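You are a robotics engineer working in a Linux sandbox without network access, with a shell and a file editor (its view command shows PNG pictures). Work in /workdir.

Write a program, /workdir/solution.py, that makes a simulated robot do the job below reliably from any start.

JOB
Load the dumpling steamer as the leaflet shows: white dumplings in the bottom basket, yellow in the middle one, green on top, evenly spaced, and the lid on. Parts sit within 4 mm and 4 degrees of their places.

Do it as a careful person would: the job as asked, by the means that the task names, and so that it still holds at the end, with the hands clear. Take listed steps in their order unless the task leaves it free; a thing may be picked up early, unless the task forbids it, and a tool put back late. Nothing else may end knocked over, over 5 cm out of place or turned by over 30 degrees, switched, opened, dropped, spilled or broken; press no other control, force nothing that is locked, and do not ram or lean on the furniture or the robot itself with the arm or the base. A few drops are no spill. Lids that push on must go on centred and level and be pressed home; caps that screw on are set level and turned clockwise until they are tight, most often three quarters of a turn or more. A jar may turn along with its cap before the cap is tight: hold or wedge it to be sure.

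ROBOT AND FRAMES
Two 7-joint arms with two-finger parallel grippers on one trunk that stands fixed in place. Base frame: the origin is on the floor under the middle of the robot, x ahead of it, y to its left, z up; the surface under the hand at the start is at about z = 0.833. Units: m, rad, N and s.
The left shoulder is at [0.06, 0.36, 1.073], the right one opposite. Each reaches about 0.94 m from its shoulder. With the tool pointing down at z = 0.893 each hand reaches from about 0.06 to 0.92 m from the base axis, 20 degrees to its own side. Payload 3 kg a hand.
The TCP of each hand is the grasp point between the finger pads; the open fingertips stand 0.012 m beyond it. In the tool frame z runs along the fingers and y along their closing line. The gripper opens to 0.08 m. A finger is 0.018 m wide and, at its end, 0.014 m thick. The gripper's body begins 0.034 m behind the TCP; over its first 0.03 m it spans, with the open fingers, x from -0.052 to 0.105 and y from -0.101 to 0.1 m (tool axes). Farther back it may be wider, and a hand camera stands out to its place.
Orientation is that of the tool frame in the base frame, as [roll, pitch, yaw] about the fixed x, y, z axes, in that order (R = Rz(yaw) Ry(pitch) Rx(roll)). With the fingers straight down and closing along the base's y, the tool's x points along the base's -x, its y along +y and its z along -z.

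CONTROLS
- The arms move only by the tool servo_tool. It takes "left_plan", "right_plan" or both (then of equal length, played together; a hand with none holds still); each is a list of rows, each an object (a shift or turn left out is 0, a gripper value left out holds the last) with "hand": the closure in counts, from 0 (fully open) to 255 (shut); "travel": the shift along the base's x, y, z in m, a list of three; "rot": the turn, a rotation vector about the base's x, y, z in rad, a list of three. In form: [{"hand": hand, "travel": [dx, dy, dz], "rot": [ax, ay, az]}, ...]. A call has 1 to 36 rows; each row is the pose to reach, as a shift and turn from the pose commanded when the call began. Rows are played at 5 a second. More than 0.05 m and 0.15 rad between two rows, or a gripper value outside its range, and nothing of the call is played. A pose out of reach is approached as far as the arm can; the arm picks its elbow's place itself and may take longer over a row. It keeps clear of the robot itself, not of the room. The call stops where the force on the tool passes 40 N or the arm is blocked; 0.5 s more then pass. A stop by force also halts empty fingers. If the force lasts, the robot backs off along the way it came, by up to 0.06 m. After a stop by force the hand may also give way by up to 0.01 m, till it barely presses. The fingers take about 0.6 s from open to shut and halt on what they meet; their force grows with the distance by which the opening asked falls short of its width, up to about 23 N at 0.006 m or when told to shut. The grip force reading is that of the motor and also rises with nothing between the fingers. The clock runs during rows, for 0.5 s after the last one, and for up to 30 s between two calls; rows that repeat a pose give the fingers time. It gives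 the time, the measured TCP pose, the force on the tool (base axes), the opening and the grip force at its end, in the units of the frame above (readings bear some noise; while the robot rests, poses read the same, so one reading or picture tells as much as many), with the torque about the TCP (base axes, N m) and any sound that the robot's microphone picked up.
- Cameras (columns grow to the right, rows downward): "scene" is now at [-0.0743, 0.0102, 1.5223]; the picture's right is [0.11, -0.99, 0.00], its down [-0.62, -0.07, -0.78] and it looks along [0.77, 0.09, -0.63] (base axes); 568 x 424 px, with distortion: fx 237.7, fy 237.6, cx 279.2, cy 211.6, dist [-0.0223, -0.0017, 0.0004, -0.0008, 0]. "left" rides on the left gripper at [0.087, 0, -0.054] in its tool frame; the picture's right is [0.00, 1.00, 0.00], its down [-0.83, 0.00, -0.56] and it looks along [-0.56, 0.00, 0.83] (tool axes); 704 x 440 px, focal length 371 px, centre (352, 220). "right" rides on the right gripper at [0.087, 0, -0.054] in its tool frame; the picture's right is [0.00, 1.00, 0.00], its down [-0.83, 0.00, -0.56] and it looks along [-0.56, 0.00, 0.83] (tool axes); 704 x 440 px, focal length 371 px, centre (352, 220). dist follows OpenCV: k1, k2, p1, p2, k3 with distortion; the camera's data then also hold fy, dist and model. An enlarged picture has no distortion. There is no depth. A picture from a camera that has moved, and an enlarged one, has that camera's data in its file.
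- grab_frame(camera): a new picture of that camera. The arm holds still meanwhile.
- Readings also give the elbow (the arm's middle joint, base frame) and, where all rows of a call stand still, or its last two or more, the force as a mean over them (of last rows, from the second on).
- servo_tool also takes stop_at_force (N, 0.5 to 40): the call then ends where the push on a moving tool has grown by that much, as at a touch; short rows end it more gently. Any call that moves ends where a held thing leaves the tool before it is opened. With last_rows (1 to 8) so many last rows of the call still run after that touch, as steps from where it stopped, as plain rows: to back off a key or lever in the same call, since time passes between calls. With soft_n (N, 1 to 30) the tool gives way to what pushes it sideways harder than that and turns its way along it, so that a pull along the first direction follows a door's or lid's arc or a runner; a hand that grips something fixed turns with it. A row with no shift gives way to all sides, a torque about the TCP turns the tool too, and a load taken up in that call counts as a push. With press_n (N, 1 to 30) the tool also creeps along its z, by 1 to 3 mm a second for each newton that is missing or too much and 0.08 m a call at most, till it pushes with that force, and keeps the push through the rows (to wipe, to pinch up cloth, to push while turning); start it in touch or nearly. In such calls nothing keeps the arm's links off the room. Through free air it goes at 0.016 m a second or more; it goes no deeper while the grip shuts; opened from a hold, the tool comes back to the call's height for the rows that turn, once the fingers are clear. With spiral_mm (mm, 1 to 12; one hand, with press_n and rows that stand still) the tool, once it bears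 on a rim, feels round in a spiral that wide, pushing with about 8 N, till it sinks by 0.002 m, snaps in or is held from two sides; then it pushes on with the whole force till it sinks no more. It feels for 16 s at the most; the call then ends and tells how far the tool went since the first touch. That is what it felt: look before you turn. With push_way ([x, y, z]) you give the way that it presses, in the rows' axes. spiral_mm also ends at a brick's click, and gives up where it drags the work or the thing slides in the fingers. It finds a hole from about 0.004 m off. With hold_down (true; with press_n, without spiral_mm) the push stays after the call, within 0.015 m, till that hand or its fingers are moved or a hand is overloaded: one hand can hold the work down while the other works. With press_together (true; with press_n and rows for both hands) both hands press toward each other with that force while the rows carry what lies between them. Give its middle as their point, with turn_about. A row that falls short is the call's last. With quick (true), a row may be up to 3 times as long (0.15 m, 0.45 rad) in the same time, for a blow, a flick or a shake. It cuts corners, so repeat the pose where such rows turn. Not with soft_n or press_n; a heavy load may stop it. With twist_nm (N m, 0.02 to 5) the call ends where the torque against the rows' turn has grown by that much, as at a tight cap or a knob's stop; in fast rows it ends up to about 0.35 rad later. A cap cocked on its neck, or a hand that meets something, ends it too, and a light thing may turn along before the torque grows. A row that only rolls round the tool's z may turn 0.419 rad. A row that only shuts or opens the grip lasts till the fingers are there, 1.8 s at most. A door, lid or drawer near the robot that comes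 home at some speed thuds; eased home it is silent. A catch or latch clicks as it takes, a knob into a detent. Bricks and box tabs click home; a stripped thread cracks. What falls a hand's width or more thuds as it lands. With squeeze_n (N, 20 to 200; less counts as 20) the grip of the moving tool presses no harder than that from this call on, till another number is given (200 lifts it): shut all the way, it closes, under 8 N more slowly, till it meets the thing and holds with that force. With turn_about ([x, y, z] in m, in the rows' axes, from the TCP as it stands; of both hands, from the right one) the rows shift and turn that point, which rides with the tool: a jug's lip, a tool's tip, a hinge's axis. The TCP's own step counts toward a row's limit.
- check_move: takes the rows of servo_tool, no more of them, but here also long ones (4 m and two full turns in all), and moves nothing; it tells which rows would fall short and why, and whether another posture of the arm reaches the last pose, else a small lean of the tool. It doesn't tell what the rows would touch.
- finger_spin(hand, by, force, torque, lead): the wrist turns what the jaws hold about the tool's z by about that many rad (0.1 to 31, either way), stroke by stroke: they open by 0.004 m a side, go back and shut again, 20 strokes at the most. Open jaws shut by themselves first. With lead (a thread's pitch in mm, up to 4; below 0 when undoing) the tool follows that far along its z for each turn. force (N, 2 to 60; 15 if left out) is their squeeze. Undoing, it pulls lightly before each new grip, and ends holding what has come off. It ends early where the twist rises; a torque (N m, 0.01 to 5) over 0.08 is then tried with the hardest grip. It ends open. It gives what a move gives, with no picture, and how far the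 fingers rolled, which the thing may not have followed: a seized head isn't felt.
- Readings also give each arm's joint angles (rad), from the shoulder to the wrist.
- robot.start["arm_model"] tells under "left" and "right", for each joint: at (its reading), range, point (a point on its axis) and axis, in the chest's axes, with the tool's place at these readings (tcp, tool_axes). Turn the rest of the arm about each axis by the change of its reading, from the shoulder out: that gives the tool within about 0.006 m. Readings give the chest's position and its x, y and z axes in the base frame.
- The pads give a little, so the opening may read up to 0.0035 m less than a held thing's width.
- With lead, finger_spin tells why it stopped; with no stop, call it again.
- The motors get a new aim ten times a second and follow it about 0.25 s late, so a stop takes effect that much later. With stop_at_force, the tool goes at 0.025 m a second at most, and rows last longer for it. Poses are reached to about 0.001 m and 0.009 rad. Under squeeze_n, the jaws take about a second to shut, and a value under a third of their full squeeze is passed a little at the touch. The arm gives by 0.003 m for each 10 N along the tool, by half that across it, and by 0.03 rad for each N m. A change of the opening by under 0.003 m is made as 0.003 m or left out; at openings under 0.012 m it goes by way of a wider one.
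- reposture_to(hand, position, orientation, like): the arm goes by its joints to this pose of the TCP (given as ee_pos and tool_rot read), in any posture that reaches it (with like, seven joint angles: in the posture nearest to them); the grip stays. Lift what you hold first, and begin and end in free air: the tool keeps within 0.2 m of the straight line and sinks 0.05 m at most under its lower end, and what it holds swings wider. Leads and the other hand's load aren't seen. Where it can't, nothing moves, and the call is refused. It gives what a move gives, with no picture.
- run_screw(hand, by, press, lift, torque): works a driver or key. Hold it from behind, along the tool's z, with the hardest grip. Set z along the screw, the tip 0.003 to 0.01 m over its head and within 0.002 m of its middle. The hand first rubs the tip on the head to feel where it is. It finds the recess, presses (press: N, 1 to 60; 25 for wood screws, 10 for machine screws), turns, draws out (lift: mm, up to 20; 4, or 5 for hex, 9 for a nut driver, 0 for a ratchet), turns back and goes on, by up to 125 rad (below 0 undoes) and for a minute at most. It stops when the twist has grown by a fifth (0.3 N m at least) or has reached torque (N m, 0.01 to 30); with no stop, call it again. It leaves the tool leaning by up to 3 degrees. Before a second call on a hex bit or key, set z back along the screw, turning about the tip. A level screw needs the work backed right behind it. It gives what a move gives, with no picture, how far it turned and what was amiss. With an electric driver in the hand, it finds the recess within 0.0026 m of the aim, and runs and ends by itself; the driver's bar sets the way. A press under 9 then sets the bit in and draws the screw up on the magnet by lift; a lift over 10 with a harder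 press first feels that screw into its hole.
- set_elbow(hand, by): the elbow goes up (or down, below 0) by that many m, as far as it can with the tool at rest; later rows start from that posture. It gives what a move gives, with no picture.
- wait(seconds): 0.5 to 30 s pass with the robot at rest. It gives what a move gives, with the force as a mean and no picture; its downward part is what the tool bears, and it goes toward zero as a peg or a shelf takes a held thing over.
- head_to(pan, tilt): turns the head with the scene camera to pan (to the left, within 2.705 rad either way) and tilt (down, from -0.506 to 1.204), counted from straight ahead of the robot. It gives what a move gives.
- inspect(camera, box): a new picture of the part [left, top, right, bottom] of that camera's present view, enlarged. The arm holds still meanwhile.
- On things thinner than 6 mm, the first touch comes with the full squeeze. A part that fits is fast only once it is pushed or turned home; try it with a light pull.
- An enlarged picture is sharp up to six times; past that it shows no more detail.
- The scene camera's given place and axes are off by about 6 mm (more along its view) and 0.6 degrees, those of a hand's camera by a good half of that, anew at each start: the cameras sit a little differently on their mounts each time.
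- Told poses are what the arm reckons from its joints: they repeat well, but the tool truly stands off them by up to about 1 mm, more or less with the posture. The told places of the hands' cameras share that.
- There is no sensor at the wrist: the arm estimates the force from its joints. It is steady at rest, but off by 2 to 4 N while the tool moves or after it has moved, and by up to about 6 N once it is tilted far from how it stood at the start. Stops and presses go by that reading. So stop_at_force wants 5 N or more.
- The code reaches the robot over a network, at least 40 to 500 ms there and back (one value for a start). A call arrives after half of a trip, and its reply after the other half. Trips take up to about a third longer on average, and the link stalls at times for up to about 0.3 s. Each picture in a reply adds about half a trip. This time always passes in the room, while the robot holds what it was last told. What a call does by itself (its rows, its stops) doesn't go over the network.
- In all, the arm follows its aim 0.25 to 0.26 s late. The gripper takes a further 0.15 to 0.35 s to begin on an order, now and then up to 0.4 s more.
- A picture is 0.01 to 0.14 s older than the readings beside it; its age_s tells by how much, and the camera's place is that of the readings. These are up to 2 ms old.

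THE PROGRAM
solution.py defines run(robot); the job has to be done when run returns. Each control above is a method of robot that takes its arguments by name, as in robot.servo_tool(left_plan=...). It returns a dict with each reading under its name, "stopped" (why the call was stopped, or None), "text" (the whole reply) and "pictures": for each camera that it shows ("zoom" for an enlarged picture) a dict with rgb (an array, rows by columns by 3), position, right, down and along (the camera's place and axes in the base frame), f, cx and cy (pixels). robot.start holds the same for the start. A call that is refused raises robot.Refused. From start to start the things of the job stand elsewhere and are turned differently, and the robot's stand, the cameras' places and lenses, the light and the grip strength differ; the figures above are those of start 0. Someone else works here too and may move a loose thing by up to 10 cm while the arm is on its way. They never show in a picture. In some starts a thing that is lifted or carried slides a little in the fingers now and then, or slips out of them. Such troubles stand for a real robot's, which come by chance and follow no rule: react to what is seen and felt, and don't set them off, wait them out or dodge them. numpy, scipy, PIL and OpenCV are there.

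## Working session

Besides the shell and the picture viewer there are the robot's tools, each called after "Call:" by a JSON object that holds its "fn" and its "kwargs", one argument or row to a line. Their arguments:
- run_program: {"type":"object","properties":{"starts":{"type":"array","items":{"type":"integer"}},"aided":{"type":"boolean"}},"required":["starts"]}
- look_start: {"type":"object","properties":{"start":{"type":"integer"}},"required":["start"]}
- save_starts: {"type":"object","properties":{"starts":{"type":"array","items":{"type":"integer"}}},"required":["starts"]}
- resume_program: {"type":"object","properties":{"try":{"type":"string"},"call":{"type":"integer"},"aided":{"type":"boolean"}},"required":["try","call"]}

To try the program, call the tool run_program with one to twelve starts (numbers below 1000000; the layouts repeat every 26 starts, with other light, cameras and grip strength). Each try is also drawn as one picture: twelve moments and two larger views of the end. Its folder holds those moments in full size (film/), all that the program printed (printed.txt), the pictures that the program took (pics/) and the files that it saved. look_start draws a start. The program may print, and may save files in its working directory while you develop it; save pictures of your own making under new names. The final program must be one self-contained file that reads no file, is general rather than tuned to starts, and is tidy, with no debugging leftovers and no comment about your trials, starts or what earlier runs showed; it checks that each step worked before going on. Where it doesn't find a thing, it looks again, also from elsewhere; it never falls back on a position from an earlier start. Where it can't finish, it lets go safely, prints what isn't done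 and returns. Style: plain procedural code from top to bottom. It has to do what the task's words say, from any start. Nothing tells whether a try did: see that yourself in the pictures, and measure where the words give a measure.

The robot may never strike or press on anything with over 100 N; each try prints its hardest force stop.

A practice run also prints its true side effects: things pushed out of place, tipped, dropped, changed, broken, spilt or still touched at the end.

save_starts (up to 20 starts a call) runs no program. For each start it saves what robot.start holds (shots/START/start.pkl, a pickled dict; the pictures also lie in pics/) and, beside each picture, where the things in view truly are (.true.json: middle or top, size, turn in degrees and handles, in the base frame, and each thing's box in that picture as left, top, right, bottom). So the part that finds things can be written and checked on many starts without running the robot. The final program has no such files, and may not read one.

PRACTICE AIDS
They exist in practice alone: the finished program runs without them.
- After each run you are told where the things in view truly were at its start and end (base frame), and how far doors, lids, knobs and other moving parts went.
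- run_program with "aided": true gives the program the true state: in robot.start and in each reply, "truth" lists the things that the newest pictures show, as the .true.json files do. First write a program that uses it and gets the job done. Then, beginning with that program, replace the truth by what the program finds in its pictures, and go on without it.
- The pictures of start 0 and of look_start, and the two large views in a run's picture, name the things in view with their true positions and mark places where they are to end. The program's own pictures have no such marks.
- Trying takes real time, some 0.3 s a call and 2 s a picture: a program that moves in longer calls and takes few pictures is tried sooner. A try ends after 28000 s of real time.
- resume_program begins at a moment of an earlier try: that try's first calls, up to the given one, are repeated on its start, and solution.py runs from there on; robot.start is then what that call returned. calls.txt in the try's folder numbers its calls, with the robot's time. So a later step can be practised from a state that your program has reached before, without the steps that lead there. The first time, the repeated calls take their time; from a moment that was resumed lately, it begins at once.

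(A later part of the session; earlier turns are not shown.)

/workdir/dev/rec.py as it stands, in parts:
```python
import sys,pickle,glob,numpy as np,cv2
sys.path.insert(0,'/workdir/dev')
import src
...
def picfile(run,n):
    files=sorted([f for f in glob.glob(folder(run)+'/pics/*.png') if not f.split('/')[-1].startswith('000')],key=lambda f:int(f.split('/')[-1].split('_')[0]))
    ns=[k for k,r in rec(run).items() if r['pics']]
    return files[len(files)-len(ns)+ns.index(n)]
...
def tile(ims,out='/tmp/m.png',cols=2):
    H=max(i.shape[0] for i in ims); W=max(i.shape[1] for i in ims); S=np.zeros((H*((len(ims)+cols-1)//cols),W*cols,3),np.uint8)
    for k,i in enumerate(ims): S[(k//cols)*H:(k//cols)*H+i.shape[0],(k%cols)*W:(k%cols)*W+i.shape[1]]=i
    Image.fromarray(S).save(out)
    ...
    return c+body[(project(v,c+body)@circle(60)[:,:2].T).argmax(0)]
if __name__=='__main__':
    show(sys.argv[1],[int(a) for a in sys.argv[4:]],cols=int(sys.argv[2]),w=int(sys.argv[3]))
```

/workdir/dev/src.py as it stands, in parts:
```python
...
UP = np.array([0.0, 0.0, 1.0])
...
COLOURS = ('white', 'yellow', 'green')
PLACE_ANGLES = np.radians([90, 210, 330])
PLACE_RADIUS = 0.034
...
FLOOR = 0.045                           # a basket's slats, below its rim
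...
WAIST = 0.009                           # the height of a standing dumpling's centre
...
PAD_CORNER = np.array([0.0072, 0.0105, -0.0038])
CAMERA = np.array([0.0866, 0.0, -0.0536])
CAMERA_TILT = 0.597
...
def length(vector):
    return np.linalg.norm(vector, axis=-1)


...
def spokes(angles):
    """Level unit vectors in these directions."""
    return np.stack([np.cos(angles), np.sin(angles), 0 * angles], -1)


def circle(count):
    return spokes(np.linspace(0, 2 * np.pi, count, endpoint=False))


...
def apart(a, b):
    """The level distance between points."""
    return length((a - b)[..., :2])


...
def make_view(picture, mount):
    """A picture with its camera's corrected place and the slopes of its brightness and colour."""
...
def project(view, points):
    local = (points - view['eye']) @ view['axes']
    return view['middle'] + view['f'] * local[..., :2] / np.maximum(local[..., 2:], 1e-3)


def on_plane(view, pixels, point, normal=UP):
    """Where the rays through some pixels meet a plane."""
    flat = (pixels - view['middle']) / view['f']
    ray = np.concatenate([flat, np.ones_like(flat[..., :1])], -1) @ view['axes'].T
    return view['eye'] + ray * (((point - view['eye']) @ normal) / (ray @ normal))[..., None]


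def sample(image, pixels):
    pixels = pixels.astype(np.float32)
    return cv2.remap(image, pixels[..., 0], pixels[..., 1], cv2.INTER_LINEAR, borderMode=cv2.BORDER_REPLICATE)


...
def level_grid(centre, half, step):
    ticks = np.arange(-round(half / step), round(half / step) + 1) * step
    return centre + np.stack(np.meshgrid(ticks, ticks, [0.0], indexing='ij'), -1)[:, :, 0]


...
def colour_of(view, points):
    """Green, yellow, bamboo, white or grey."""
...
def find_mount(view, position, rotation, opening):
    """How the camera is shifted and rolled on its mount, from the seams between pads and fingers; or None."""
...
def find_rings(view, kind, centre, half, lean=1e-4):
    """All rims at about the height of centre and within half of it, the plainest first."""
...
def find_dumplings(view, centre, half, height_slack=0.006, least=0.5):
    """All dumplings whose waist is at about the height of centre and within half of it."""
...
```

Call:
{"fn": "run_program", "kwargs": {
  "starts": [200,201,202,203,204,205,206,207,208,209,210,211]
}}

```text
start 200: the program ran to its end; ended at 847 s after 462 calls; force stops 0; side effects: none; picture: runs/038_start200/film.png
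truly, at the start (base frame, m): bamboo basket middle [0.665, 0.23, 0.861], turned -90.0 degrees; white dumpling middle [0.636, -0.073, 0.855], turned -91.0 degrees; white dumpling middle [0.701, -0.14, 0.855], turned -51.0 degrees; white dumpling middle [0.785, -0.288, 0.847], turned -152.0 degrees; bamboo basket middle [0.84, 0.23, 0.861], turned -55.0 degrees; yellow dumpling middle [0.635, -0.139, 0.855], turned -91.0 degrees; yellow dumpling middle [0.701, -0.206, 0.855], turned -51.0 degrees; yellow dumpling middle [0.768, -0.074, 0.855], turned -11.0 degrees; bamboo basket middle [0.752, 0.383, 0.861], turned -20.0 degrees; green dumpling middle [0.635, -0.205, 0.855], turned -91.0 degrees; green dumpling middle [0.702, -0.074, 0.855], turned -51.0 degrees; green dumpling middle [0.767, -0.14, 0.855], turned -11.0 degrees; bamboo lid middle [0.95, -0.194, 0.854], turned -98.0 degrees; steamer pot middle [0.76, 0.065, 0.868], turned 0.0 degrees; dumpling board middle [0.701, -0.14, 0.837], turned -91.0 degrees; steamer leaflet middle [1.052, 0.18, 0.966], turned -90.0 degrees
truly, at the end (base frame, m): bamboo basket middle [0.76, 0.065, 0.924], turned 0.0 degrees; white dumpling middle [0.789, 0.049, 0.921], turned -40.0 degrees; bamboo basket middle [0.759, 0.065, 0.973], turned 0.0 degrees; yellow dumpling middle [0.789, 0.049, 0.97], turned -98.0 degrees; yellow dumpling middle [0.76, 0.099, 0.97], turned -100.0 degrees; bamboo basket middle [0.759, 0.066, 1.022], turned -1.0 degrees; green dumpling middle [0.789, 0.049, 1.019], turned -76.0 degrees; green dumpling middle [0.761, 0.099, 1.019], turned 154.0 degrees; green dumpling middle [0.73, 0.048, 1.019], turned 64.0 degrees; bamboo lid middle [0.759, 0.065, 1.064], turned -90.0 degrees
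The steamer is loaded.

start 201: the program ran to its end; ended at 1187 s after 539 calls; force stops 0; side effects: none; picture: runs/038_start201/film.png
truly, at the start (base frame, m): bamboo basket middle [0.715, 0.28, 0.861], turned -90.0 degrees; white dumpling middle [0.63, -0.057, 0.852], turned 154.0 degrees; white dumpling middle [0.733, -0.146, 0.855], turned -51.0 degrees; white dumpling middle [0.798, -0.213, 0.855], turned -11.0 degrees; bamboo basket middle [0.89, 0.28, 0.861], turned -55.0 degrees; yellow dumpling middle [0.667, -0.145, 0.855], turned -91.0 degrees; yellow dumpling middle [0.732, -0.212, 0.855], turned -51.0 degrees; yellow dumpling middle [0.8, -0.081, 0.855], turned -11.0 degrees; bamboo basket middle [0.804, 0.433, 0.861], turned -17.0 degrees; green dumpling middle [0.666, -0.211, 0.855], turned -91.0 degrees; green dumpling middle [0.734, -0.08, 0.855], turned -51.0 degrees; green dumpling middle [0.799, -0.147, 0.855], turned -11.0 degrees; bamboo lid middle [0.946, -0.127, 0.854], turned -86.0 degrees; steamer pot middle [0.81, 0.115, 0.868], turned 0.0 degrees; dumpling board middle [0.733, -0.146, 0.837], turned -91.0 degrees
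truly, at the end (base frame, m): bamboo basket middle [0.81, 0.114, 0.924], turned 0.0 degrees; bamboo basket middle [0.809, 0.114, 0.973], turned -1.0 degrees; yellow dumpling middle [0.838, 0.097, 0.97], turned -52.0 degrees; yellow dumpling middle [0.808, 0.149, 0.97], turned -99.0 degrees; bamboo basket middle [0.809, 0.115, 1.022], turned 0.0 degrees; green dumpling middle [0.838, 0.098, 1.019], turned -76.0 degrees; green dumpling middle [0.778, 0.098, 1.019], turned -166.0 degrees; green dumpling middle [0.808, 0.149, 1.019], turned -56.0 degrees; bamboo lid middle [0.809, 0.115, 1.064], turned -90.0 degrees
truly, parts that move: middle fridge door turns from 0 (shut) to 105 (open) degrees: 0 at the start, 0 to 0 on the way, 0 at the end
The steamer is loaded.

start 202: the program ran to its end; ended at 914 s after 478 calls; force stops 0; side effects: none; picture: runs/038_start202/film.png
truly, at the start (base frame, m): bamboo basket middle [0.665, 0.23, 0.861], turned -90.0 degrees; white dumpling middle [0.612, -0.111, 0.855], turned -78.0 degrees; white dumpling middle [0.691, -0.162, 0.855], turned -38.0 degrees; white dumpling middle [0.769, -0.212, 0.855], turned 2.0 degrees; bamboo basket middle [0.84, 0.23, 0.861], turned -55.0 degrees; yellow dumpling middle [0.626, -0.176, 0.855], turned -78.0 degrees; yellow dumpling middle [0.705, -0.226, 0.855], turned -38.0 degrees; yellow dumpling middle [0.741, -0.083, 0.855], turned 2.0 degrees; bamboo basket middle [0.726, 0.392, 0.861], turned -20.0 degrees; green dumpling middle [0.64, -0.24, 0.855], turned -78.0 degrees; green dumpling middle [0.677, -0.097, 0.855], turned -38.0 degrees; green dumpling middle [0.755, -0.148, 0.855], turned 2.0 degrees; bamboo lid middle [0.918, -0.224, 0.854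], turned 10.0 degrees; steamer pot middle [0.76, 0.065, 0.868], turned 0.0 degrees; dumpling board middle [0.691, -0.162, 0.837], turned -78.0 degrees
truly, at the end (base frame, m): bamboo basket middle [0.759, 0.065, 0.924], turned -1.0 degrees; bamboo basket middle [0.761, 0.065, 0.973], turned -1.0 degrees; yellow dumpling middle [0.789, 0.048, 0.97], turned -63.0 degrees; yellow dumpling middle [0.761, 0.099, 0.97], turned -103.0 degrees; bamboo basket middle [0.76, 0.065, 1.022], turned -1.0 degrees; green dumpling middle [0.787, 0.048, 1.019], turned -63.0 degrees; green dumpling middle [0.76, 0.1, 1.019], turned -53.0 degrees; green dumpling middle [0.729, 0.048, 1.019], turned 82.0 degrees; bamboo lid middle [0.759, 0.063, 1.064], turned 0.0 degrees
truly, parts that move: middle fridge door turns from 0 (shut) to 105 (open) degrees: 0 at the start, 0 to 0 on the way, 0 at the end
The steamer is loaded.

start 203: the program ran to its end; ended at 785 s after 405 calls; force stops 0; side effects: none; picture: runs/038_start203/film.png
truly, at the start (base frame, m): bamboo basket middle [0.665, 0.23, 0.861], turned -90.0 degrees; white dumpling middle [0.606, -0.061, 0.855], turned -32.0 degrees; white dumpling middle [0.676, -0.135, 0.855], turned -54.0 degrees; white dumpling middle [0.738, -0.205, 0.855], turned -14.0 degrees; bamboo basket middle [0.84, 0.23, 0.861], turned -55.0 degrees; yellow dumpling middle [0.611, -0.131, 0.855], turned -94.0 degrees; yellow dumpling middle [0.672, -0.201, 0.855], turned -54.0 degrees; yellow dumpling middle [0.747, -0.074, 0.855], turned -14.0 degrees; bamboo basket middle [0.759, 0.391, 0.861], turned -20.0 degrees; green dumpling middle [0.606, -0.196, 0.855], turned -94.0 degrees; green dumpling middle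 [0.681, -0.069, 0.855], turned -54.0 degrees; green dumpling middle [0.742, -0.14, 0.855], turned -14.0 degrees; bamboo lid middle [0.952, -0.136, 0.854], turned 94.0 degrees; dumpling board middle [0.676, -0.135, 0.837], turned -94.0 degrees; steamer pot middle [0.76, 0.065, 0.868], turned 0.0 degrees
truly, at the end (base frame, m): bamboo basket middle [0.76, 0.065, 0.924], turned -1.0 degrees; bamboo basket middle [0.758, 0.065, 0.973], turned 0.0 degrees; yellow dumpling middle [0.759, 0.098, 0.97], turned -144.0 degrees; yellow dumpling middle [0.787, 0.047, 0.97], turned -34.0 degrees; yellow dumpling middle [0.729, 0.049, 0.97], turned -33.0 degrees; bamboo basket middle [0.758, 0.065, 1.022], turned -1.0 degrees; green dumpling middle [0.787, 0.048, 1.019], turned -78.0 degrees; green dumpling middle [0.759, 0.1, 1.019], turned -74.0 degrees; green dumpling middle [0.728, 0.048, 1.019], turned -4.0 degrees; bamboo lid middle [0.759, 0.064, 1.064], turned 90.0 degrees
truly, parts that move: middle fridge door turns from 0 (shut) to 105 (open) degrees: 0 at the start, 0 to 0 on the way, 0 at the end
The steamer is loaded.

start 204: the program ran to its end; ended at 915 s after 462 calls; force stops 0; side effects: none; picture: runs/038_start204/film.png
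truly, at the start (base frame, m): bamboo basket middle [0.665, 0.23, 0.861], turned -90.0 degrees; white dumpling middle [0.589, -0.085, 0.851], turned -138.0 degrees; white dumpling middle [0.684, -0.186, 0.855], turned -57.0 degrees; white dumpling middle [0.741, -0.26, 0.855], turned -17.0 degrees; bamboo basket middle [0.84, 0.23, 0.861], turned -55.0 degrees; yellow dumpling middle [0.618, -0.178, 0.855], turned -97.0 degrees; yellow dumpling middle [0.675, -0.252, 0.855], turned -57.0 degrees; yellow dumpling middle [0.758, -0.129, 0.855], turned -17.0 degrees; bamboo basket middle [0.777, 0.376, 0.861], turned -11.0 degrees; green dumpling middle [0.61, -0.243, 0.855], turned -97.0 degrees; green dumpling middle [0.692, -0.121, 0.855], turned -57.0 degrees; green dumpling middle [0.749, -0.195, 0.855], turned -17.0 degrees; bamboo lid middle [0.889, -0.179, 0.854], turned 171.0 degrees; dumpling board middle [0.684, -0.186, 0.837], turned -97.0 degrees
truly, at the end (base frame, m): bamboo basket middle [0.759, 0.065, 0.924], turned 0.0 degrees; white dumpling middle [0.788, 0.048, 0.921], turned -47.0 degrees; bamboo basket middle [0.759, 0.065, 0.973], turned 0.0 degrees; yellow dumpling middle [0.789, 0.049, 0.97], turned -82.0 degrees; yellow dumpling middle [0.76, 0.099, 0.97], turned -112.0 degrees; bamboo basket middle [0.759, 0.066, 1.022], turned 0.0 degrees; green dumpling middle [0.73, 0.05, 1.019], turned 169.0 degrees; green dumpling middle [0.788, 0.049, 1.019], turned -52.0 degrees; green dumpling middle [0.759, 0.1, 1.019], turned -58.0 degrees; bamboo lid middle [0.76, 0.065, 1.064], turned -180.0 degrees
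truly, parts that move: middle fridge door turns from 0 (shut) to 105 (open) degrees: 0 at the start, 0 to 0 on the way, 0 at the end
The steamer is loaded.

start 205: the program ran to its end; ended at 887 s after 432 calls; force stops 0; side effects: none; picture: runs/038_start205/film.png
truly, at the start (base frame, m): bamboo basket middle [0.665, 0.23, 0.861], turned -90.0 degrees; white dumpling middle [0.622, -0.064, 0.855], turned -98.0 degrees; white dumpling middle [0.679, -0.138, 0.855], turned -58.0 degrees; white dumpling middle [0.735, -0.213, 0.855], turned -18.0 degrees; bamboo basket middle [0.84, 0.23, 0.861], turned -55.0 degrees; yellow dumpling middle [0.613, -0.13, 0.855], turned -98.0 degrees; yellow dumpling middle [0.67, -0.204, 0.855], turned -58.0 degrees; yellow dumpling middle [0.753, -0.082, 0.855], turned -18.0 degrees; bamboo basket middle [0.741, 0.385, 0.861], turned -21.0 degrees; green dumpling middle [0.604, -0.195, 0.855], turned -98.0 degrees; green dumpling middle [0.687, -0.073, 0.855], turned -58.0 degrees; green dumpling middle [0.744, -0.147, 0.855], turned -18.0 degrees; bamboo lid middle [0.898, -0.183, 0.854], turned -6.0 degrees; steamer pot middle [0.76, 0.065, 0.868], turned 0.0 degrees; dumpling board middle [0.679, -0.138, 0.837], turned -98.0 degrees
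truly, at the end (base frame, m): bamboo basket middle [0.761, 0.065, 0.924], turned 1.0 degrees; bamboo basket middle [0.761, 0.065, 0.973], turned 1.0 degrees; yellow dumpling middle [0.76, 0.1, 0.97], turned -148.0 degrees; yellow dumpling middle [0.791, 0.048, 0.97], turned -37.0 degrees; bamboo basket middle [0.76, 0.066, 1.022], turned 0.0 degrees; green dumpling middle [0.79, 0.049, 1.019], turned -83.0 degrees; green dumpling middle [0.76, 0.1, 1.019], turned -78.0 degrees; green dumpling middle [0.73, 0.048, 1.019], turned 92.0 degrees; bamboo lid middle [0.76, 0.066, 1.064], turned 0.0 degrees
The steamer is loaded.

start 206: the program ran to its end; ended at 704 s after 418 calls; force stops 0; side effects: none; picture: runs/038_start206/film.png
truly, at the start (base frame, m): bamboo basket middle [0.665, 0.13, 0.861], turned -90.0 degrees; white dumpling middle [0.593, -0.178, 0.851], turned -36.0 degrees; white dumpling middle [0.69, -0.276, 0.855], turned -56.0 degrees; white dumpling middle [0.825, -0.351, 0.847], turned -168.0 degrees; bamboo basket middle [0.84, 0.13, 0.861], turned -55.0 degrees; yellow dumpling middle [0.625, -0.27, 0.855], turned -96.0 degrees; yellow dumpling middle [0.683, -0.342, 0.855], turned -56.0 degrees; yellow dumpling middle [0.763, -0.218, 0.855], turned -16.0 degrees; bamboo basket middle [0.75, 0.287, 0.861], turned -20.0 degrees; green dumpling middle [0.618, -0.335, 0.855], turned -96.0 degrees; green dumpling middle [0.697, -0.211, 0.855], turned -56.0 degrees; green dumpling middle [0.756, -0.283, 0.855], turned -16.0 degrees; bamboo lid middle [0.94, -0.323, 0.854], turned 0.0 degrees; dumpling board middle [0.69, -0.276, 0.837], turned -96.0 degrees; steamer pot middle [0.76, -0.035, 0.868], turned 0.0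 degrees
truly, at the end (base frame, m): bamboo basket middle [0.759, -0.035, 0.924], turned 1.0 degrees; white dumpling middle [0.79, -0.053, 0.921], turned 161.0 degrees; bamboo basket middle [0.76, -0.035, 0.973], turned 0.0 degrees; yellow dumpling middle [0.79, -0.053, 0.97], turned -136.0 degrees; yellow dumpling middle [0.761, -0.003, 0.97], turned 34.0 degrees; yellow dumpling middle [0.73, -0.053, 0.97], turned 9.0 degrees; bamboo basket middle [0.761, -0.035, 1.022], turned 0.0 degrees; green dumpling middle [0.791, -0.053, 1.019], turned -101.0 degrees; green dumpling middle [0.761, -0.002, 1.019], turned 64.0 degrees; bamboo lid middle [0.761, -0.036, 1.064], turned 0.0 degrees
truly, parts that move: middle fridge door turns from 0 (shut) to 105 (open) degrees: 0 at the start, 0 to 0 on the way, 0 at the end
The steamer is loaded.

start 207: the program ran to its end; ended at 836 s after 424 calls; force stops 0; side effects: none; picture: runs/038_start207/film.png
truly, at the start (base frame, m): bamboo basket middle [0.665, 0.18, 0.861], turned -90.0 degrees; white dumpling middle [0.642, -0.166, 0.855], turned -88.0 degrees; white dumpling middle [0.71, -0.23, 0.855], turned -48.0 degrees; white dumpling middle [0.778, -0.294, 0.855], turned -8.0 degrees; bamboo basket middle [0.84, 0.18, 0.861], turned -55.0 degrees; yellow dumpling middle [0.644, -0.232, 0.855], turned -88.0 degrees; yellow dumpling middle [0.712, -0.296, 0.855], turned -48.0 degrees; yellow dumpling middle [0.774, -0.162, 0.855], turned -8.0 degrees; bamboo basket middle [0.752, 0.333, 0.861], turned -20.0 degrees; green dumpling middle [0.648, -0.288, 0.855], turned 27.0 degrees; green dumpling middle [0.708, -0.164, 0.855], turned -48.0 degrees; green dumpling middle [0.776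, -0.228, 0.855], turned -8.0 degrees; bamboo lid middle [0.919, -0.286, 0.854], turned 168.0 degrees; dumpling board middle [0.71, -0.23, 0.837], turned -88.0 degrees
truly, at the end (base frame, m): bamboo basket middle [0.761, 0.015, 0.924], turned 1.0 degrees; bamboo basket middle [0.76, 0.015, 0.973], turned 0.0 degrees; yellow dumpling middle [0.789, -0.001, 0.97], turned -69.0 degrees; yellow dumpling middle [0.76, 0.049, 0.97], turned 46.0 degrees; bamboo basket middle [0.761, 0.016, 1.022], turned 1.0 degrees; green dumpling middle [0.76, 0.05, 1.019], turned 95.0 degrees; green dumpling middle [0.791, -0.001, 1.019], turned -48.0 degrees; green dumpling middle [0.731, -0.001, 1.019], turned 12.0 degrees; bamboo lid middle [0.76, 0.017, 1.064], turned -179.0 degrees
The steamer is loaded.

start 208: the program ran to its end; ended at 805 s after 444 calls; force stops 0; side effects: none; picture: runs/038_start208/film.png
truly, at the start (base frame, m): bamboo basket middle [0.665, 0.23, 0.861], turned -90.0 degrees; white dumpling middle [0.625, 0.011, 0.847], turned 100.0 degrees; white dumpling middle [0.666, -0.122, 0.855], turned -50.0 degrees; white dumpling middle [0.732, -0.188, 0.855], turned -10.0 degrees; bamboo basket middle [0.84, 0.23, 0.861], turned -55.0 degrees; yellow dumpling middle [0.6, -0.122, 0.855], turned -90.0 degrees; yellow dumpling middle [0.666, -0.188, 0.855], turned -50.0 degrees; yellow dumpling middle [0.732, -0.056, 0.855], turned -10.0 degrees; bamboo basket middle [0.743, 0.385, 0.861], turned -22.0 degrees; green dumpling middle [0.6, -0.188, 0.855], turned -90.0 degrees; green dumpling middle [0.666, -0.056, 0.855], turned -50.0 degrees; green dumpling middle [0.732, -0.122, 0.855], turned -10.0 degrees; bamboo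 lid middle [0.912, -0.176, 0.854], turned 155.0 degrees; dumpling board middle [0.666, -0.122, 0.837], turned -90.0 degrees; steamer pot middle [0.76, 0.065, 0.868], turned 0.0 degrees
truly, at the end (base frame, m): bamboo basket middle [0.76, 0.063, 0.924], turned -1.0 degrees; bamboo basket middle [0.759, 0.063, 0.973], turned 0.0 degrees; yellow dumpling middle [0.76, 0.097, 0.97], turned -140.0 degrees; yellow dumpling middle [0.788, 0.047, 0.97], turned -80.0 degrees; bamboo basket middle [0.76, 0.064, 1.022], turned -1.0 degrees; green dumpling middle [0.76, 0.099, 1.019], turned -65.0 degrees; green dumpling middle [0.73, 0.048, 1.019], turned 60.0 degrees; green dumpling middle [0.79, 0.047, 1.019], turned 15.0 degrees; bamboo lid middle [0.759, 0.065, 1.064], turned 179.0 degrees
The steamer is loaded.

start 209: the program ran to its end; ended at 831 s after 417 calls; force stops 0; side effects: none; picture: runs/038_start209/film.png
truly, at the start (base frame, m): bamboo basket middle [0.66, 0.176, 0.861], turned -89.0 degrees; white dumpling middle [0.61, -0.151, 0.847], turned -148.0 degrees; white dumpling middle [0.751, -0.195, 0.855], turned -53.0 degrees; white dumpling middle [0.783, -0.343, 0.847], turned 64.0 degrees; bamboo basket middle [0.84, 0.18, 0.861], turned -55.0 degrees; yellow dumpling middle [0.685, -0.192, 0.855], turned -93.0 degrees; yellow dumpling middle [0.748, -0.261, 0.855], turned -53.0 degrees; yellow dumpling middle [0.82, -0.133, 0.855], turned -13.0 degrees; bamboo basket middle [0.752, 0.333, 0.861], turned -20.0 degrees; green dumpling middle [0.682, -0.258, 0.855], turned -93.0 degrees; green dumpling middle [0.754, -0.13, 0.855], turned -53.0 degrees; green dumpling middle [0.817, -0.199, 0.855], turned -13.0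 degrees; bamboo lid middle [0.966, -0.232, 0.854], turned -71.0 degrees; steamer pot middle [0.76, 0.015, 0.868], turned 0.0 degrees; dumpling board middle [0.751, -0.195, 0.837], turned -93.0 degrees
truly, at the end (base frame, m): bamboo basket middle [0.759, 0.015, 0.924], turned 1.0 degrees; white dumpling middle [0.79, -0.002, 0.921], turned -83.0 degrees; bamboo basket middle [0.759, 0.015, 0.973], turned 1.0 degrees; yellow dumpling middle [0.73, -0.002, 0.97], turned -78.0 degrees; yellow dumpling middle [0.789, -0.001, 0.97], turned -88.0 degrees; yellow dumpling middle [0.76, 0.05, 0.97], turned 13.0 degrees; bamboo basket middle [0.761, 0.015, 1.022], turned 0.0 degrees; green dumpling middle [0.79, -0.001, 1.019], turned -113.0 degrees; green dumpling middle [0.732, -0.001, 1.019], turned 7.0 degrees; bamboo lid middle [0.761, 0.015, 1.064], turned -90.0 degrees
The steamer is loaded.

start 210: the program ran to its end; ended at 892 s after 464 calls; force stops 0; side effects: none; picture: runs/038_start210/film.png
truly, at the start (base frame, m): bamboo basket middle [0.665, 0.18, 0.861], turned -90.0 degrees; white dumpling middle [0.614, -0.12, 0.855], turned -91.0 degrees; white dumpling middle [0.679, -0.187, 0.855], turned -51.0 degrees; white dumpling middle [0.743, -0.255, 0.855], turned -11.0 degrees; bamboo basket middle [0.84, 0.18, 0.861], turned -55.0 degrees; yellow dumpling middle [0.613, -0.186, 0.855], turned -91.0 degrees; yellow dumpling middle [0.677, -0.253, 0.855], turned -51.0 degrees; yellow dumpling middle [0.746, -0.123, 0.855], turned -11.0 degrees; bamboo basket middle [0.752, 0.333, 0.861], turned -20.0 degrees; green dumpling middle [0.611, -0.252, 0.855], turned -91.0 degrees; green dumpling middle [0.68, -0.121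, 0.855], turned -51.0 degrees; green dumpling middle [0.745, -0.189, 0.855], turned -11.0 degrees; bamboo lid middle [0.937, -0.3, 0.854], turned 52.0 degrees; steamer pot middle [0.76, 0.015, 0.868], turned 0.0 degrees; dumpling board middle [0.679, -0.187, 0.837], turned -91.0 degrees
truly, at the end (base frame, m): bamboo basket middle [0.76, 0.015, 0.924], turned -1.0 degrees; white dumpling middle [0.789, -0.001, 0.921], turned -41.0 degrees; bamboo basket middle [0.76, 0.015, 0.973], turned -1.0 degrees; yellow dumpling middle [0.761, 0.05, 0.97], turned -62.0 degrees; yellow dumpling middle [0.789, -0.002, 0.97], turned -76.0 degrees; bamboo basket middle [0.761, 0.016, 1.022], turned 1.0 degrees; green dumpling middle [0.79, -0.001, 1.019], turned -72.0 degrees; green dumpling middle [0.761, 0.05, 1.019], turned 12.0 degrees; green dumpling middle [0.731, -0.002, 1.019], turned 3.0 degrees; bamboo lid middle [0.76, 0.015, 1.064], turned 89.0 degrees
The steamer is loaded.

start 211: the program ran to its end; ended at 920 s after 471 calls; force stops 0; side effects: none; picture: runs/038_start211/film.png
truly, at the start (base frame, m): bamboo basket middle [0.665, 0.33, 0.861], turned -90.0 degrees; white dumpling middle [0.628, 0.012, 0.855], turned -96.0 degrees; white dumpling middle [0.686, -0.061, 0.855], turned -56.0 degrees; white dumpling middle [0.78, -0.191, 0.847], turned 165.0 degrees; bamboo basket middle [0.84, 0.33, 0.861], turned -55.0 degrees; yellow dumpling middle [0.621, -0.054, 0.855], turned -96.0 degrees; yellow dumpling middle [0.679, -0.127, 0.855], turned -56.0 degrees; yellow dumpling middle [0.759, -0.003, 0.855], turned -16.0 degrees; bamboo basket middle [0.758, 0.484, 0.861], turned -21.0 degrees; green dumpling middle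 [0.613, -0.119, 0.855], turned -96.0 degrees; green dumpling middle [0.694, 0.005, 0.855], turned -56.0 degrees; green dumpling middle [0.752, -0.068, 0.855], turned -16.0 degrees; bamboo lid middle [0.949, -0.156, 0.854], turned -62.0 degrees; steamer pot middle [0.76, 0.165, 0.868], turned 0.0 degrees; dumpling board middle [0.686, -0.061, 0.837], turned -96.0 degrees
truly, at the end (base frame, m): bamboo basket middle [0.761, 0.164, 0.924], turned -1.0 degrees; bamboo basket middle [0.761, 0.164, 0.973], turned 0.0 degrees; yellow dumpling middle [0.73, 0.147, 0.97], turned -166.0 degrees; yellow dumpling middle [0.79, 0.148, 0.97], turned -92.0 degrees; bamboo basket middle [0.76, 0.165, 1.022], turned -2.0 degrees; green dumpling middle [0.76, 0.199, 1.019], turned -147.0 degrees; green dumpling middle [0.731, 0.148, 1.019], turned 28.0 degrees; green dumpling middle [0.789, 0.149, 1.019], turned -17.0 degrees; bamboo lid middle [0.76, 0.165, 1.064], turned -91.0 degrees
truly, parts that move: middle fridge door turns from 0 (shut) to 105 (open) degrees: 0 at the start, 0 to 0 on the way, 0 at the end
The steamer is loaded.
```

```bash
cd /workdir; cmp dev/src.py solution.py && echo same; ls runs/038_start201; ls runs/038_start201/pics | wc -l; ls runs/038_start201/pics | sed -n 1,12p; head -c 1500 runs/038_start201/calls.txt; echo; sed -n 120,135p runs/038_start201/calls.txt | cut -c1-250; cat runs/038_start201/pics/$(ls runs/038_start201/pics | grep json | sed -n 20p) | head -c 900
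```

```text
same
calls.txt
film
film.png
pics
printed.txt
solution.py
252
000_left.json
000_left.png
000_right.json
000_right.png
000_scene.json
000_scene.png
001_left.json
001_left.png
002_right.json
002_right.png
008_left.json
008_left.png
1 0.3 s grab_frame
2 1.1 s grab_frame
3 3.0 s servo_tool
4 5.9 s servo_tool
5 7.1 s servo_tool
6 8.5 s servo_tool
7 9.0 s grab_frame
8 16.6 s servo_tool
9 18.5 s servo_tool
10 18.9 s grab_frame
11 21.0 s servo_tool
12 21.4 s grab_frame
13 23.6 s servo_tool
14 28.5 s servo_tool
15 29.0 s grab_frame
16 33.6 s servo_tool
17 37.4 s servo_tool
18 37.8 s grab_frame
19 45.7 s servo_tool
20 47.3 s servo_tool
21 47.8 s grab_frame
22 54.4 s servo_tool
23 55.7 s servo_tool
24 56.2 s grab_frame
25 58.1 s servo_tool
26 61.6 s servo_tool
27 67.2 s servo_tool
28 68.6 s servo_tool
29 69.0 s grab_frame
30 75.5 s servo_tool
31 77.0 s servo_tool
32 77.4 s grab_frame
33 79.2 s servo_tool
34 81.7 s servo_tool
35 82.2 s grab_frame
36 86.2 s servo_tool
37 87.9 s servo_tool
38 88.4 s grab_frame
39 90.5 s servo_tool
40 94.8 s servo_tool
41 95.3 s grab_frame
42 97.8 s servo_tool
43 103.9 s servo_tool
44 105.2 s servo_tool
45 106.8 s servo_tool
46 107.2 s grab_frame
47 111.6 s servo_tool
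48 112.7 s servo_tool
49 113.3 s grab_frame
50 115.2 s servo_tool
51 118.1 s servo_tool
52 119.7 s servo_tool
53 121.2 s servo_tool
54 123.4 s servo_tool
55 127.3 s servo_tool
56 128.5 s servo_tool
57 129.0 s grab_frame
58 131.0 s servo_tool
59 133.7 s servo_tool
60 135.4 s servo_tool
61 137.5 s servo_tool
62 138.9 s servo_tool
63 145.1 s servo_tool
64 146.3 s servo_tool
65 146.8 s grab_frame
66 148.8 s servo_tool
67 154.1 s servo_tool
68 157.9 s servo_tool
69 158.4 s grab_frame
70 165.8 s servo_tool
71 170.2 s servo_t
120 269.8 s servo_tool
121 273.4 s servo_tool
122 276.5 s servo_tool
123 276.9 s grab_frame
124 279.7 s servo_tool
125 284.1 s servo_tool
126 285.3 s servo_tool
127 285.7 s grab_frame
128 287.2 s servo_tool
129 290.1 s servo_tool
130 291.6 s servo_tool
131 293.3 s servo_tool
132 295.2 s servo_tool
133 295.8 s grab_frame
134 297.2 s servo_tool
135 300.8 s servo_tool
{"position": [0.7003, 0.1283, 1.0361], "right": [-0.5049, 0.8632, 0.0006], "down": [0.7121, 0.416, 0.5655], "along": [0.488, 0.286, -0.8247], "f": 370.6, "cx": 352.0, "cy": 220.0, "age_s": 0.031}
```

View /workdir/runs/038_start201/film.png

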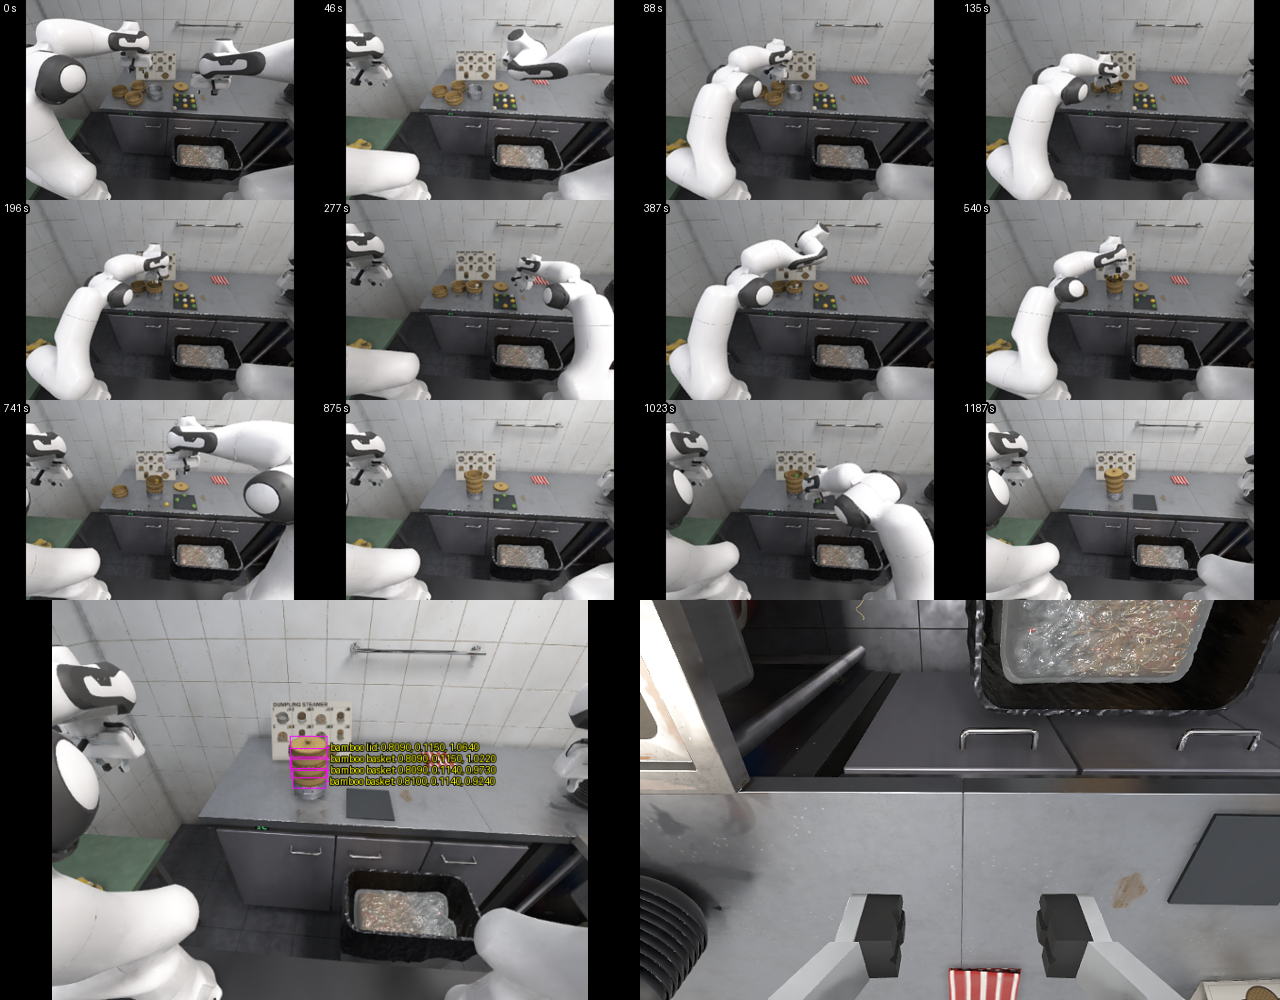

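```bash
cd /workdir; export OMP_NUM_THREADS=1 OPENBLAS_NUM_THREADS=1; cat > dev/audit.py <<'E'
"""Audit of plain (unlogged) runs from their pictures."""
import sys,json,glob,os
sys.path.insert(0,'/workdir/dev')
from rec import *
POT={}
def load(d):
    out=[]; mounts={}
    for f in sorted(glob.glob(d+'/pics/*.png')):
        n,h=os.path.basename(f)[:-4].split('_')
        if int(n)==0: continue
        j=json.load(open(f[:-4]+'.json')); p={k:np.array(v) if isinstance(v,list) else v for k,v in j.items()}
        p['rgb']=np.array(Image.open(f).convert('RGB'))
        A=np.column_stack([p['right'],p['down'],p['along']]); s,c=np.sin(CAMERA_TILT),np.cos(CAMERA_TILT)
        R=A@np.array([[0,1,0],[-c,0,-s],[-s,0,c]]); here=p['position']-R@CAMERA
        if h not in mounts: mounts[h]=find_mount(make_view(p,np.zeros(6)),here,R,0.08)
        v=make_view(p,mounts[h]); v.update(n=int(n),hand=h,here=here,R=R); v['open']=opening(v); out.append(v)
    return out
def opening(v):
    run=np.linspace(0.0015,0.013,14)[:,None]; grey=cv2.GaussianBlur(v['rgb'].mean(-1)/255,(0,0),1.2); best=[]
    W=np.arange(0,0.0815,0.0005)
    for w in W:
        s=PAD_CORNER+[0,w/2,0]+np.array([run*[0,0,1],run*[-1,0,0]]); s=v['here']+np.concatenate([s,s*[1,-1,1]])@v['R'].T
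        px=project(v,s); al=px[:,-1]-px[:,0]; o=al[:,::-1]*[1,-1]/length(al)[:,None]; o=(o*np.sign(o[:,:1])*np.array([1,1,-1,-1])[:,None])[:,None]
        best.append(np.sqrt((sample(grey,px+1.5*o)-sample(grey,px-1.5*o)).clip(0).mean(-1)).mean())
    return W[np.argmax(best)]
def audit(d):
    V=load(d); end=[v for v in V if v['here'][2]>1.1 and find_rings(v,'lid',np.r_[on_plane(v,project(v,v['eye']+v['R']@[-np.sin(.43),0,np.cos(.43)]),1.069*UP)],0.05)] if 0 else None
    v=V[-1]; aim=on_plane(v,project(v,v['eye']+v['R']@[-np.sin(.43),0,np.cos(.43)]),1.069*UP)
    pot=np.array([0.76 if aim[0]<0.785 else 0.81,round((aim[1]-0.015)/0.05)*0.05+0.015,0]); line=''; ims=[]
    for k,col in enumerate(COLOURS):
        top=pot+(0.952+0.049*k)*UP
        for v in V[::-1]:
            if not (0.17<length(v['eye']-top)<0.27 and length(project(v,top)-project(v,v['eye']+v['R']@[-np.sin(.43),0,np.cos(.43)]))<40): continue
            r=find_rings(v,'basket',top,0.02,0.05)[:1]
            if not r or r[0]['support']<0.7 or abs(r[0]['centre'][2]-top[2])>0.005: continue
            c=r[0]['centre']; waist=c+(WAIST-FLOOR)*UP
            D=[x for x in find_dumplings(v,waist,0.055,0.001,0.35) if apart(x['centre'],waist)<0.055]
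            if len(D)<3: continue
            P=waist+PLACE_RADIUS*spokes(PLACE_ANGLES)
            line+=' | %s@%d %s %s'%(col[0],v['n'],''.join(x['kind'][0] for x in D),' '.join('%.1f'%(1e3*min(apart(x['centre'],p) for x in D)) for p in P))
            g=level_grid(waist,0.06,0.0006); im=sample(v['rgb'],project(v,g))[::-1,::-1].astype(np.uint8).copy()
            for p in P:
                q=(100-(p-waist)[[1,0]]/0.0006).round().astype(int); cv2.circle(im,tuple(q.tolist()),33,(255,0,0),1)
            cv2.putText(im,d.split('start')[-1],(3,14),0,0.5,(255,255,255),1); ims.append(im); break
        else: line+=' | %s NONE'%col; ims.append(np.zeros((201,201,3),np.uint8))
    trace=[]
    for v in V:
        w=v['open']*1e3; onstack=apart(v['here'],pot)<0.085
        if 33<w<38.5:
            c=colour_of(v,v['here']+v['R']@(0.007*UP)+0.010*circle(24)@v['axes'].T); trace.append((v['n'],c[0] if c in COLOURS else '?',onstack))
        elif 27<w<33: trace.append((v['n'],'b',onstack))
        elif w<27: trace.append((v['n'],'H' if w>2.5 else '0',onstack))
        elif 44<w<48: trace.append((v['n'],'.',onstack))
    print(d.split('/')[-1],pot[:2],line); print('    ',''.join((' ' if c in '.' else '')+c+('^' if o and c in 'bH0' else '') for n,c,o in trace),flush=True)
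    pickle.dump((trace,ims),open('/tmp/audit_%s.pkl'%d.split('/')[-1],'wb'))
if __name__=='__main__':
    for d in sys.argv[1:]: audit(d)
E
time (ls -d runs/038_start* | xargs -P2 -n1 python dev/audit.py); python - <<'E'
import sys,glob
sys.path.insert(0,'/workdir/dev')
from rec import *
tile(sum([pickle.load(open(f,'rb'))[1] for f in sorted(glob.glob('/tmp/audit_038*'))],[]),cols=9)
E
```

```text
038_start200 [0.76  0.065]  | w@185 www 1.4 0.4 0.8 | y@339 yyy 0.7 1.0 0.9 | g@488 ggg 2.1 1.2 0.6
     b^bH^b^b .www .www .wwwb^b0^b^b . . .yy .yyyb^bH^b^b .ggg .ggg .gg .H^
038_start201 [0.81  0.115]  | w@219 www 1.3 0.6 0.6 | y@423 yyy 0.8 1.8 0.5 | g@571 ggg 0.4 0.8 0.5
     b^b0^b^b .www .w?? .ww .b^bH^b^b^H^b^b .yyy . . .yy .yyyb^b0^b^b .ggg .ggg .gg .H^
038_start202 [0.76  0.065]  | w@186 www 2.1 0.2 1.1 | y@340 yyy 0.2 2.0 2.0 | g@486 ggg 1.0 1.6 1.9
     b^bH^b^b .www .www .wwwb^b0^b^b . .yyy . .yyyb^bH^b^b .ggg .ggg . .H^H^
038_start203 [0.76  0.065]  | w@187 www 0.1 0.7 0.4 | y@312 yyy 0.9 0.7 0.5 | g@431 ggg 1.2 0.1 0.5
     b^b0^b^b . . .wwwb^bH^b^b . . .b^bH^b^b .ggg .ggg .gH^
038_start205 [0.76  0.065]  | w@187 www 1.4 1.0 1.8 | y@311 yyy 0.4 0.6 1.1 | g@460 ggg 0.2 1.5 0.7
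     b^bH^b^b .www .www .wwwb^bH^b^b . . .b^bH^b^b .ggg .ggg . .bH^
038_start204 [0.76  0.065]  | w@190 www 1.1 1.3 0.9 | y@345 yyy 0.9 0.6 0.4 | g@491 ggg 0.9 0.7 0.5
     b^bH^b^b .www .www .b^bH^b^b . . .yy .yyyb^bH^b^b .ggg . . .gggH^
038_start206 [ 0.76  -0.035]  | w@183 www 1.2 1.1 1.1 | y@323 yyy 1.6 0.9 0.8 | g@441 ggg 1.1 1.0 1.1
     b^bH^b^bb .www . .wwb^bH^b^b^H^b^bb .y .yyy .bbb^b^bH^b^ .ggg .ggg .H^
038_start207 [0.76  0.015]  | w@211 www 1.2 0.4 1.3 | y@333 yyy 0.3 1.2 0.8 | g@451 ggg 0.9 0.9 0.7
     b^bH^b^b^H^b^ .wwwb .www .b^bH^b^ .yyyb .b .yyyb^b0^b^ .gb . .gggH^
038_start209 [0.76  0.015]  | w@188 www 0.4 0.9 1.3 | y@327 yyy 1.3 0.1 1.2 | g@443 ggg 0.8 1.1 0.7
     b^bH^b^ .wwwb .www .b^bH^b^b^H^b^ .yyy .yybbb^b^bH^b^ .ggg . .gggH^
038_start208 [0.76  0.065]  | w@231 www 1.3 1.2 0.8 | y@354 yyy 0.4 1.0 0.5 | g@472 ggg 0.4 0.7 1.3
     b^bH^b^b^H^b^b .www .www .wwwb^bH^b^b .y .yyy .b^bH^b^b .ggg .ggg .bH^
038_start210 [0.76  0.015]  | w@189 www 2.5 0.9 1.3 | y@335 yyy 1.3 0.6 0.4 | g@494 ggg 1.3 0.7 0.6
     b^bH^b^b .www .www .wwwb^bH^b^b^0^b^b .yyy .y .yyyb^bH^b^b^H^b^ .b .gggggg .gggH^
038_start211 [0.76  0.165]  | w@239 www 0.4 0.9 0.4 | y@381 yyy 1.1 1.0 0.4 | g@500 ggg 0.6 0.4 0.7
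     b^bH^b^b .www .www .ww .b^bH^b^b .yyy .yyy .b^bH^b^b .ggg . .gggH^
real	1m21.144s
user	2m26.969s
sys	0m10.727s
```

View /tmp/m.png

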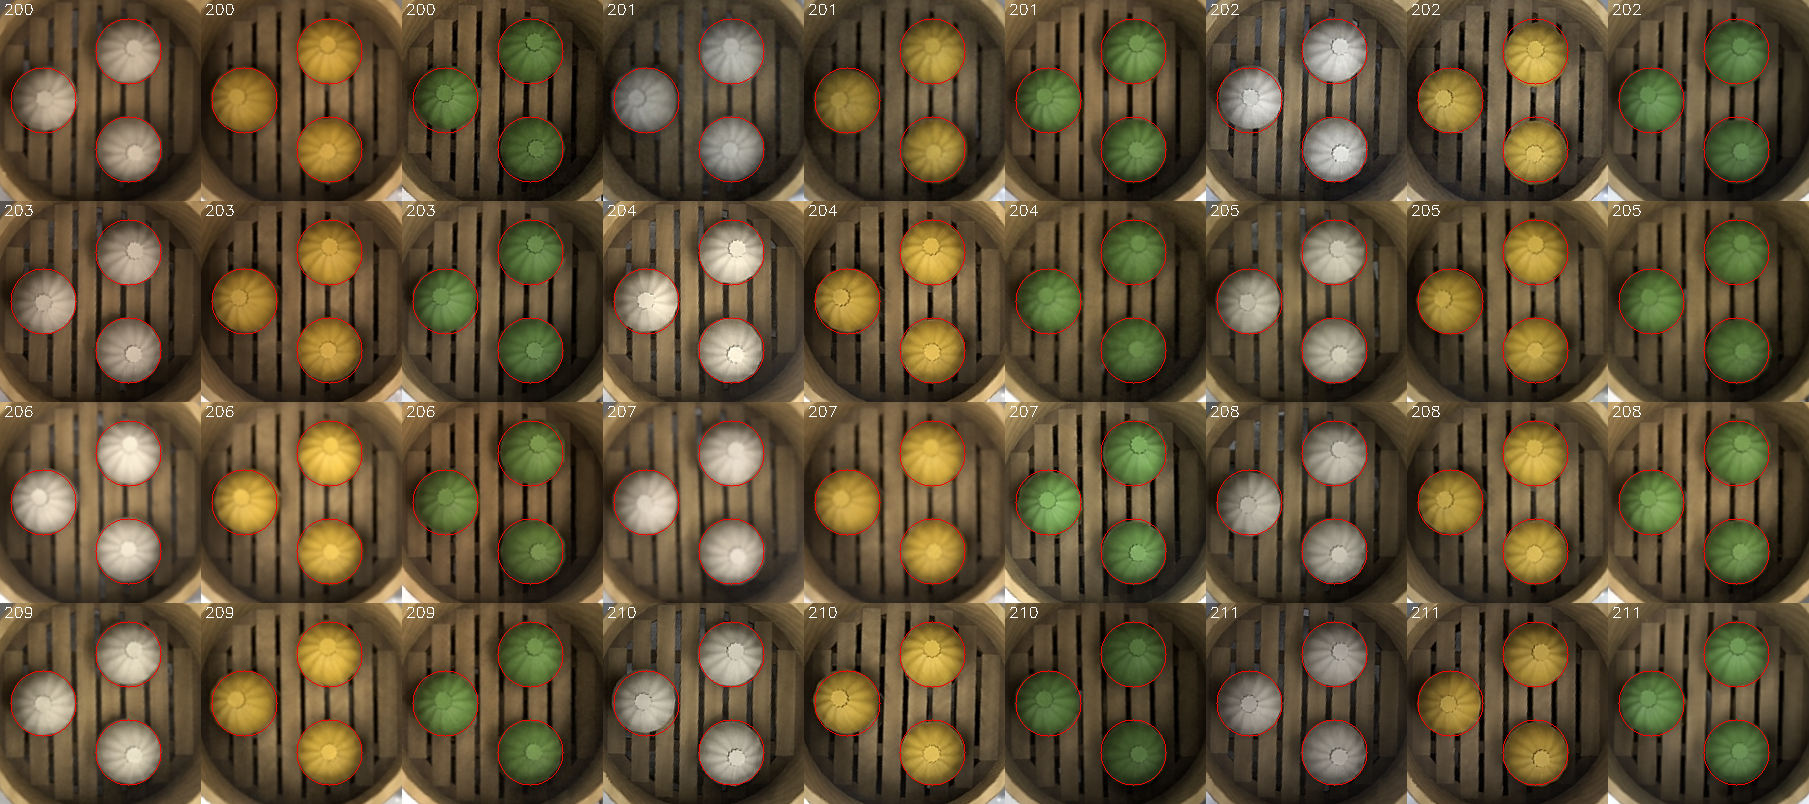

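```bash
cd /workdir; export OMP_NUM_THREADS=1 OPENBLAS_NUM_THREADS=1; cat > dev/trace.py <<'E'
"""Low pictures of plain runs: which grips were begun, and how they went on."""
import sys,json,glob,os
sys.path.insert(0,'/workdir/dev')
from rec import *
def poses(d):
    calls=[l.split() for l in open(d+'/calls.txt') if l[:1].isdigit()]
    grabs=[int(c[0]) for c in calls if c[3]=='grab_frame']; out=[]
    F=[f for f in sorted(glob.glob(d+'/pics/*.json')) if not os.path.basename(f).startswith('000')]
    assert len(F)==len(grabs)
    for f,call in zip(F,grabs):
        p=json.load(open(f)); A=np.column_stack([p['right'],p['down'],p['along']]); s,c=np.sin(CAMERA_TILT),np.cos(CAMERA_TILT)
        R=A@np.array([[0,1,0],[-c,0,-s],[-s,0,c]])
        out.append(dict(file=f[:-5]+'.png',call=call,hand=f[:-5].split('_')[-1],here=p['position']-R@CAMERA,R=R))
    return out
def crop(p,label):
    i=np.array(Image.open(p['file']).convert('RGB'))[300:440,262:442]; i=cv2.resize(i,(72,56),interpolation=cv2.INTER_AREA)
    cv2.putText(i,label,(1,9),0,0.3,(255,0,0),1); return i
if __name__=='__main__':
  rows=[]
  for d in sys.argv[1:]:
    P=poses(d); row=[]; txt=[]
    for k,(a,b) in enumerate(zip(P,P[1:-1])):
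        same=a['hand']==b['hand'] and abs(a['R']-b['R']).max()<0.03
        if same and b['call']-a['call']>=6 and apart(a['here'],b['here'])<0.012 and -0.034<b['here'][2]-a['here'][2]<0.003:
            c=P[k+2]; row+=[crop(b,'%s:%d'%(d[-3:],b['call'])),crop(c,'')]
            txt.append('%d:%s%s'%(b['call'],'T' if a['here'][2]<0.93 else 'B','-' if apart(c['here'],b['here'])<0.012 else 's' if c['here'][2]>0.96 else 'r'))
    print(d[-3:],len(txt),' '.join(txt)); rows.append(row)
  W=max(len(r) for r in rows); tile([i for r in rows for i in r+[0*r[0]]*(W-len(r))],cols=W)
E
python dev/trace.py runs/038_start*
```

```text
200 11 82:Ts 106:Ts 132:Ts 194:Ts 220:Ts 246:Tr 275:Ts 336:Ts 362:Ts 388:Tr 417:Ts
201 14 83:Ts 107:Ts 133:Tr 163:Ts 217:B- 242:Ts 268:Tr 298:Ts 324:Tr 354:Ts 414:Ts 438:Ts 464:Tr 493:Ts
202 11 82:Ts 106:Ts 132:Ts 194:Ts 220:Ts 247:Tr 276:Ts 337:Ts 361:Ts 387:Tr 414:Ts
203 9 82:Ts 106:Ts 132:Ts 194:Ts 220:Ts 247:Ts 309:Ts 334:Ts 360:Ts
204 11 81:Ts 107:Ts 136:Ts 197:Ts 223:Ts 249:Tr 278:Ts 341:Ts 365:Ts 391:Tr 418:Ts
205 10 81:Ts 106:Ts 132:Ts 194:Ts 220:Ts 247:Ts 309:Ts 334:Ts 360:Tr 388:Ts
206 10 82:Ts 107:Ts 131:Ts 189:Bs 213:Ts 237:Ts 262:Ts 324:Ts 348:Ts 374:Ts
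207 10 77:Bs 101:Ts 127:Ts 153:Ts 215:Ts 241:Ts 268:Ts 328:Ts 355:Ts 381:Ts
208 11 75:B- 100:Ts 125:Ts 151:Ts 174:B- 235:Ts 263:Ts 288:Ts 350:Ts 374:Ts 399:Ts
209 9 80:Ts 106:Ts 132:Ts 213:Ts 237:Ts 263:Ts 323:Ts 349:Ts 374:Ts
210 12 82:Ts 108:Ts 134:Ts 189:Bs 215:Ts 242:Ts 268:Ts 324:Bs 348:Ts 375:Ts 396:B- 420:Ts
211 11 81:Ts 105:Ts 151:Tr 180:Ts 243:Ts 264:B- 288:Ts 313:Ts 374:Ts 401:Ts 426:Ts
```

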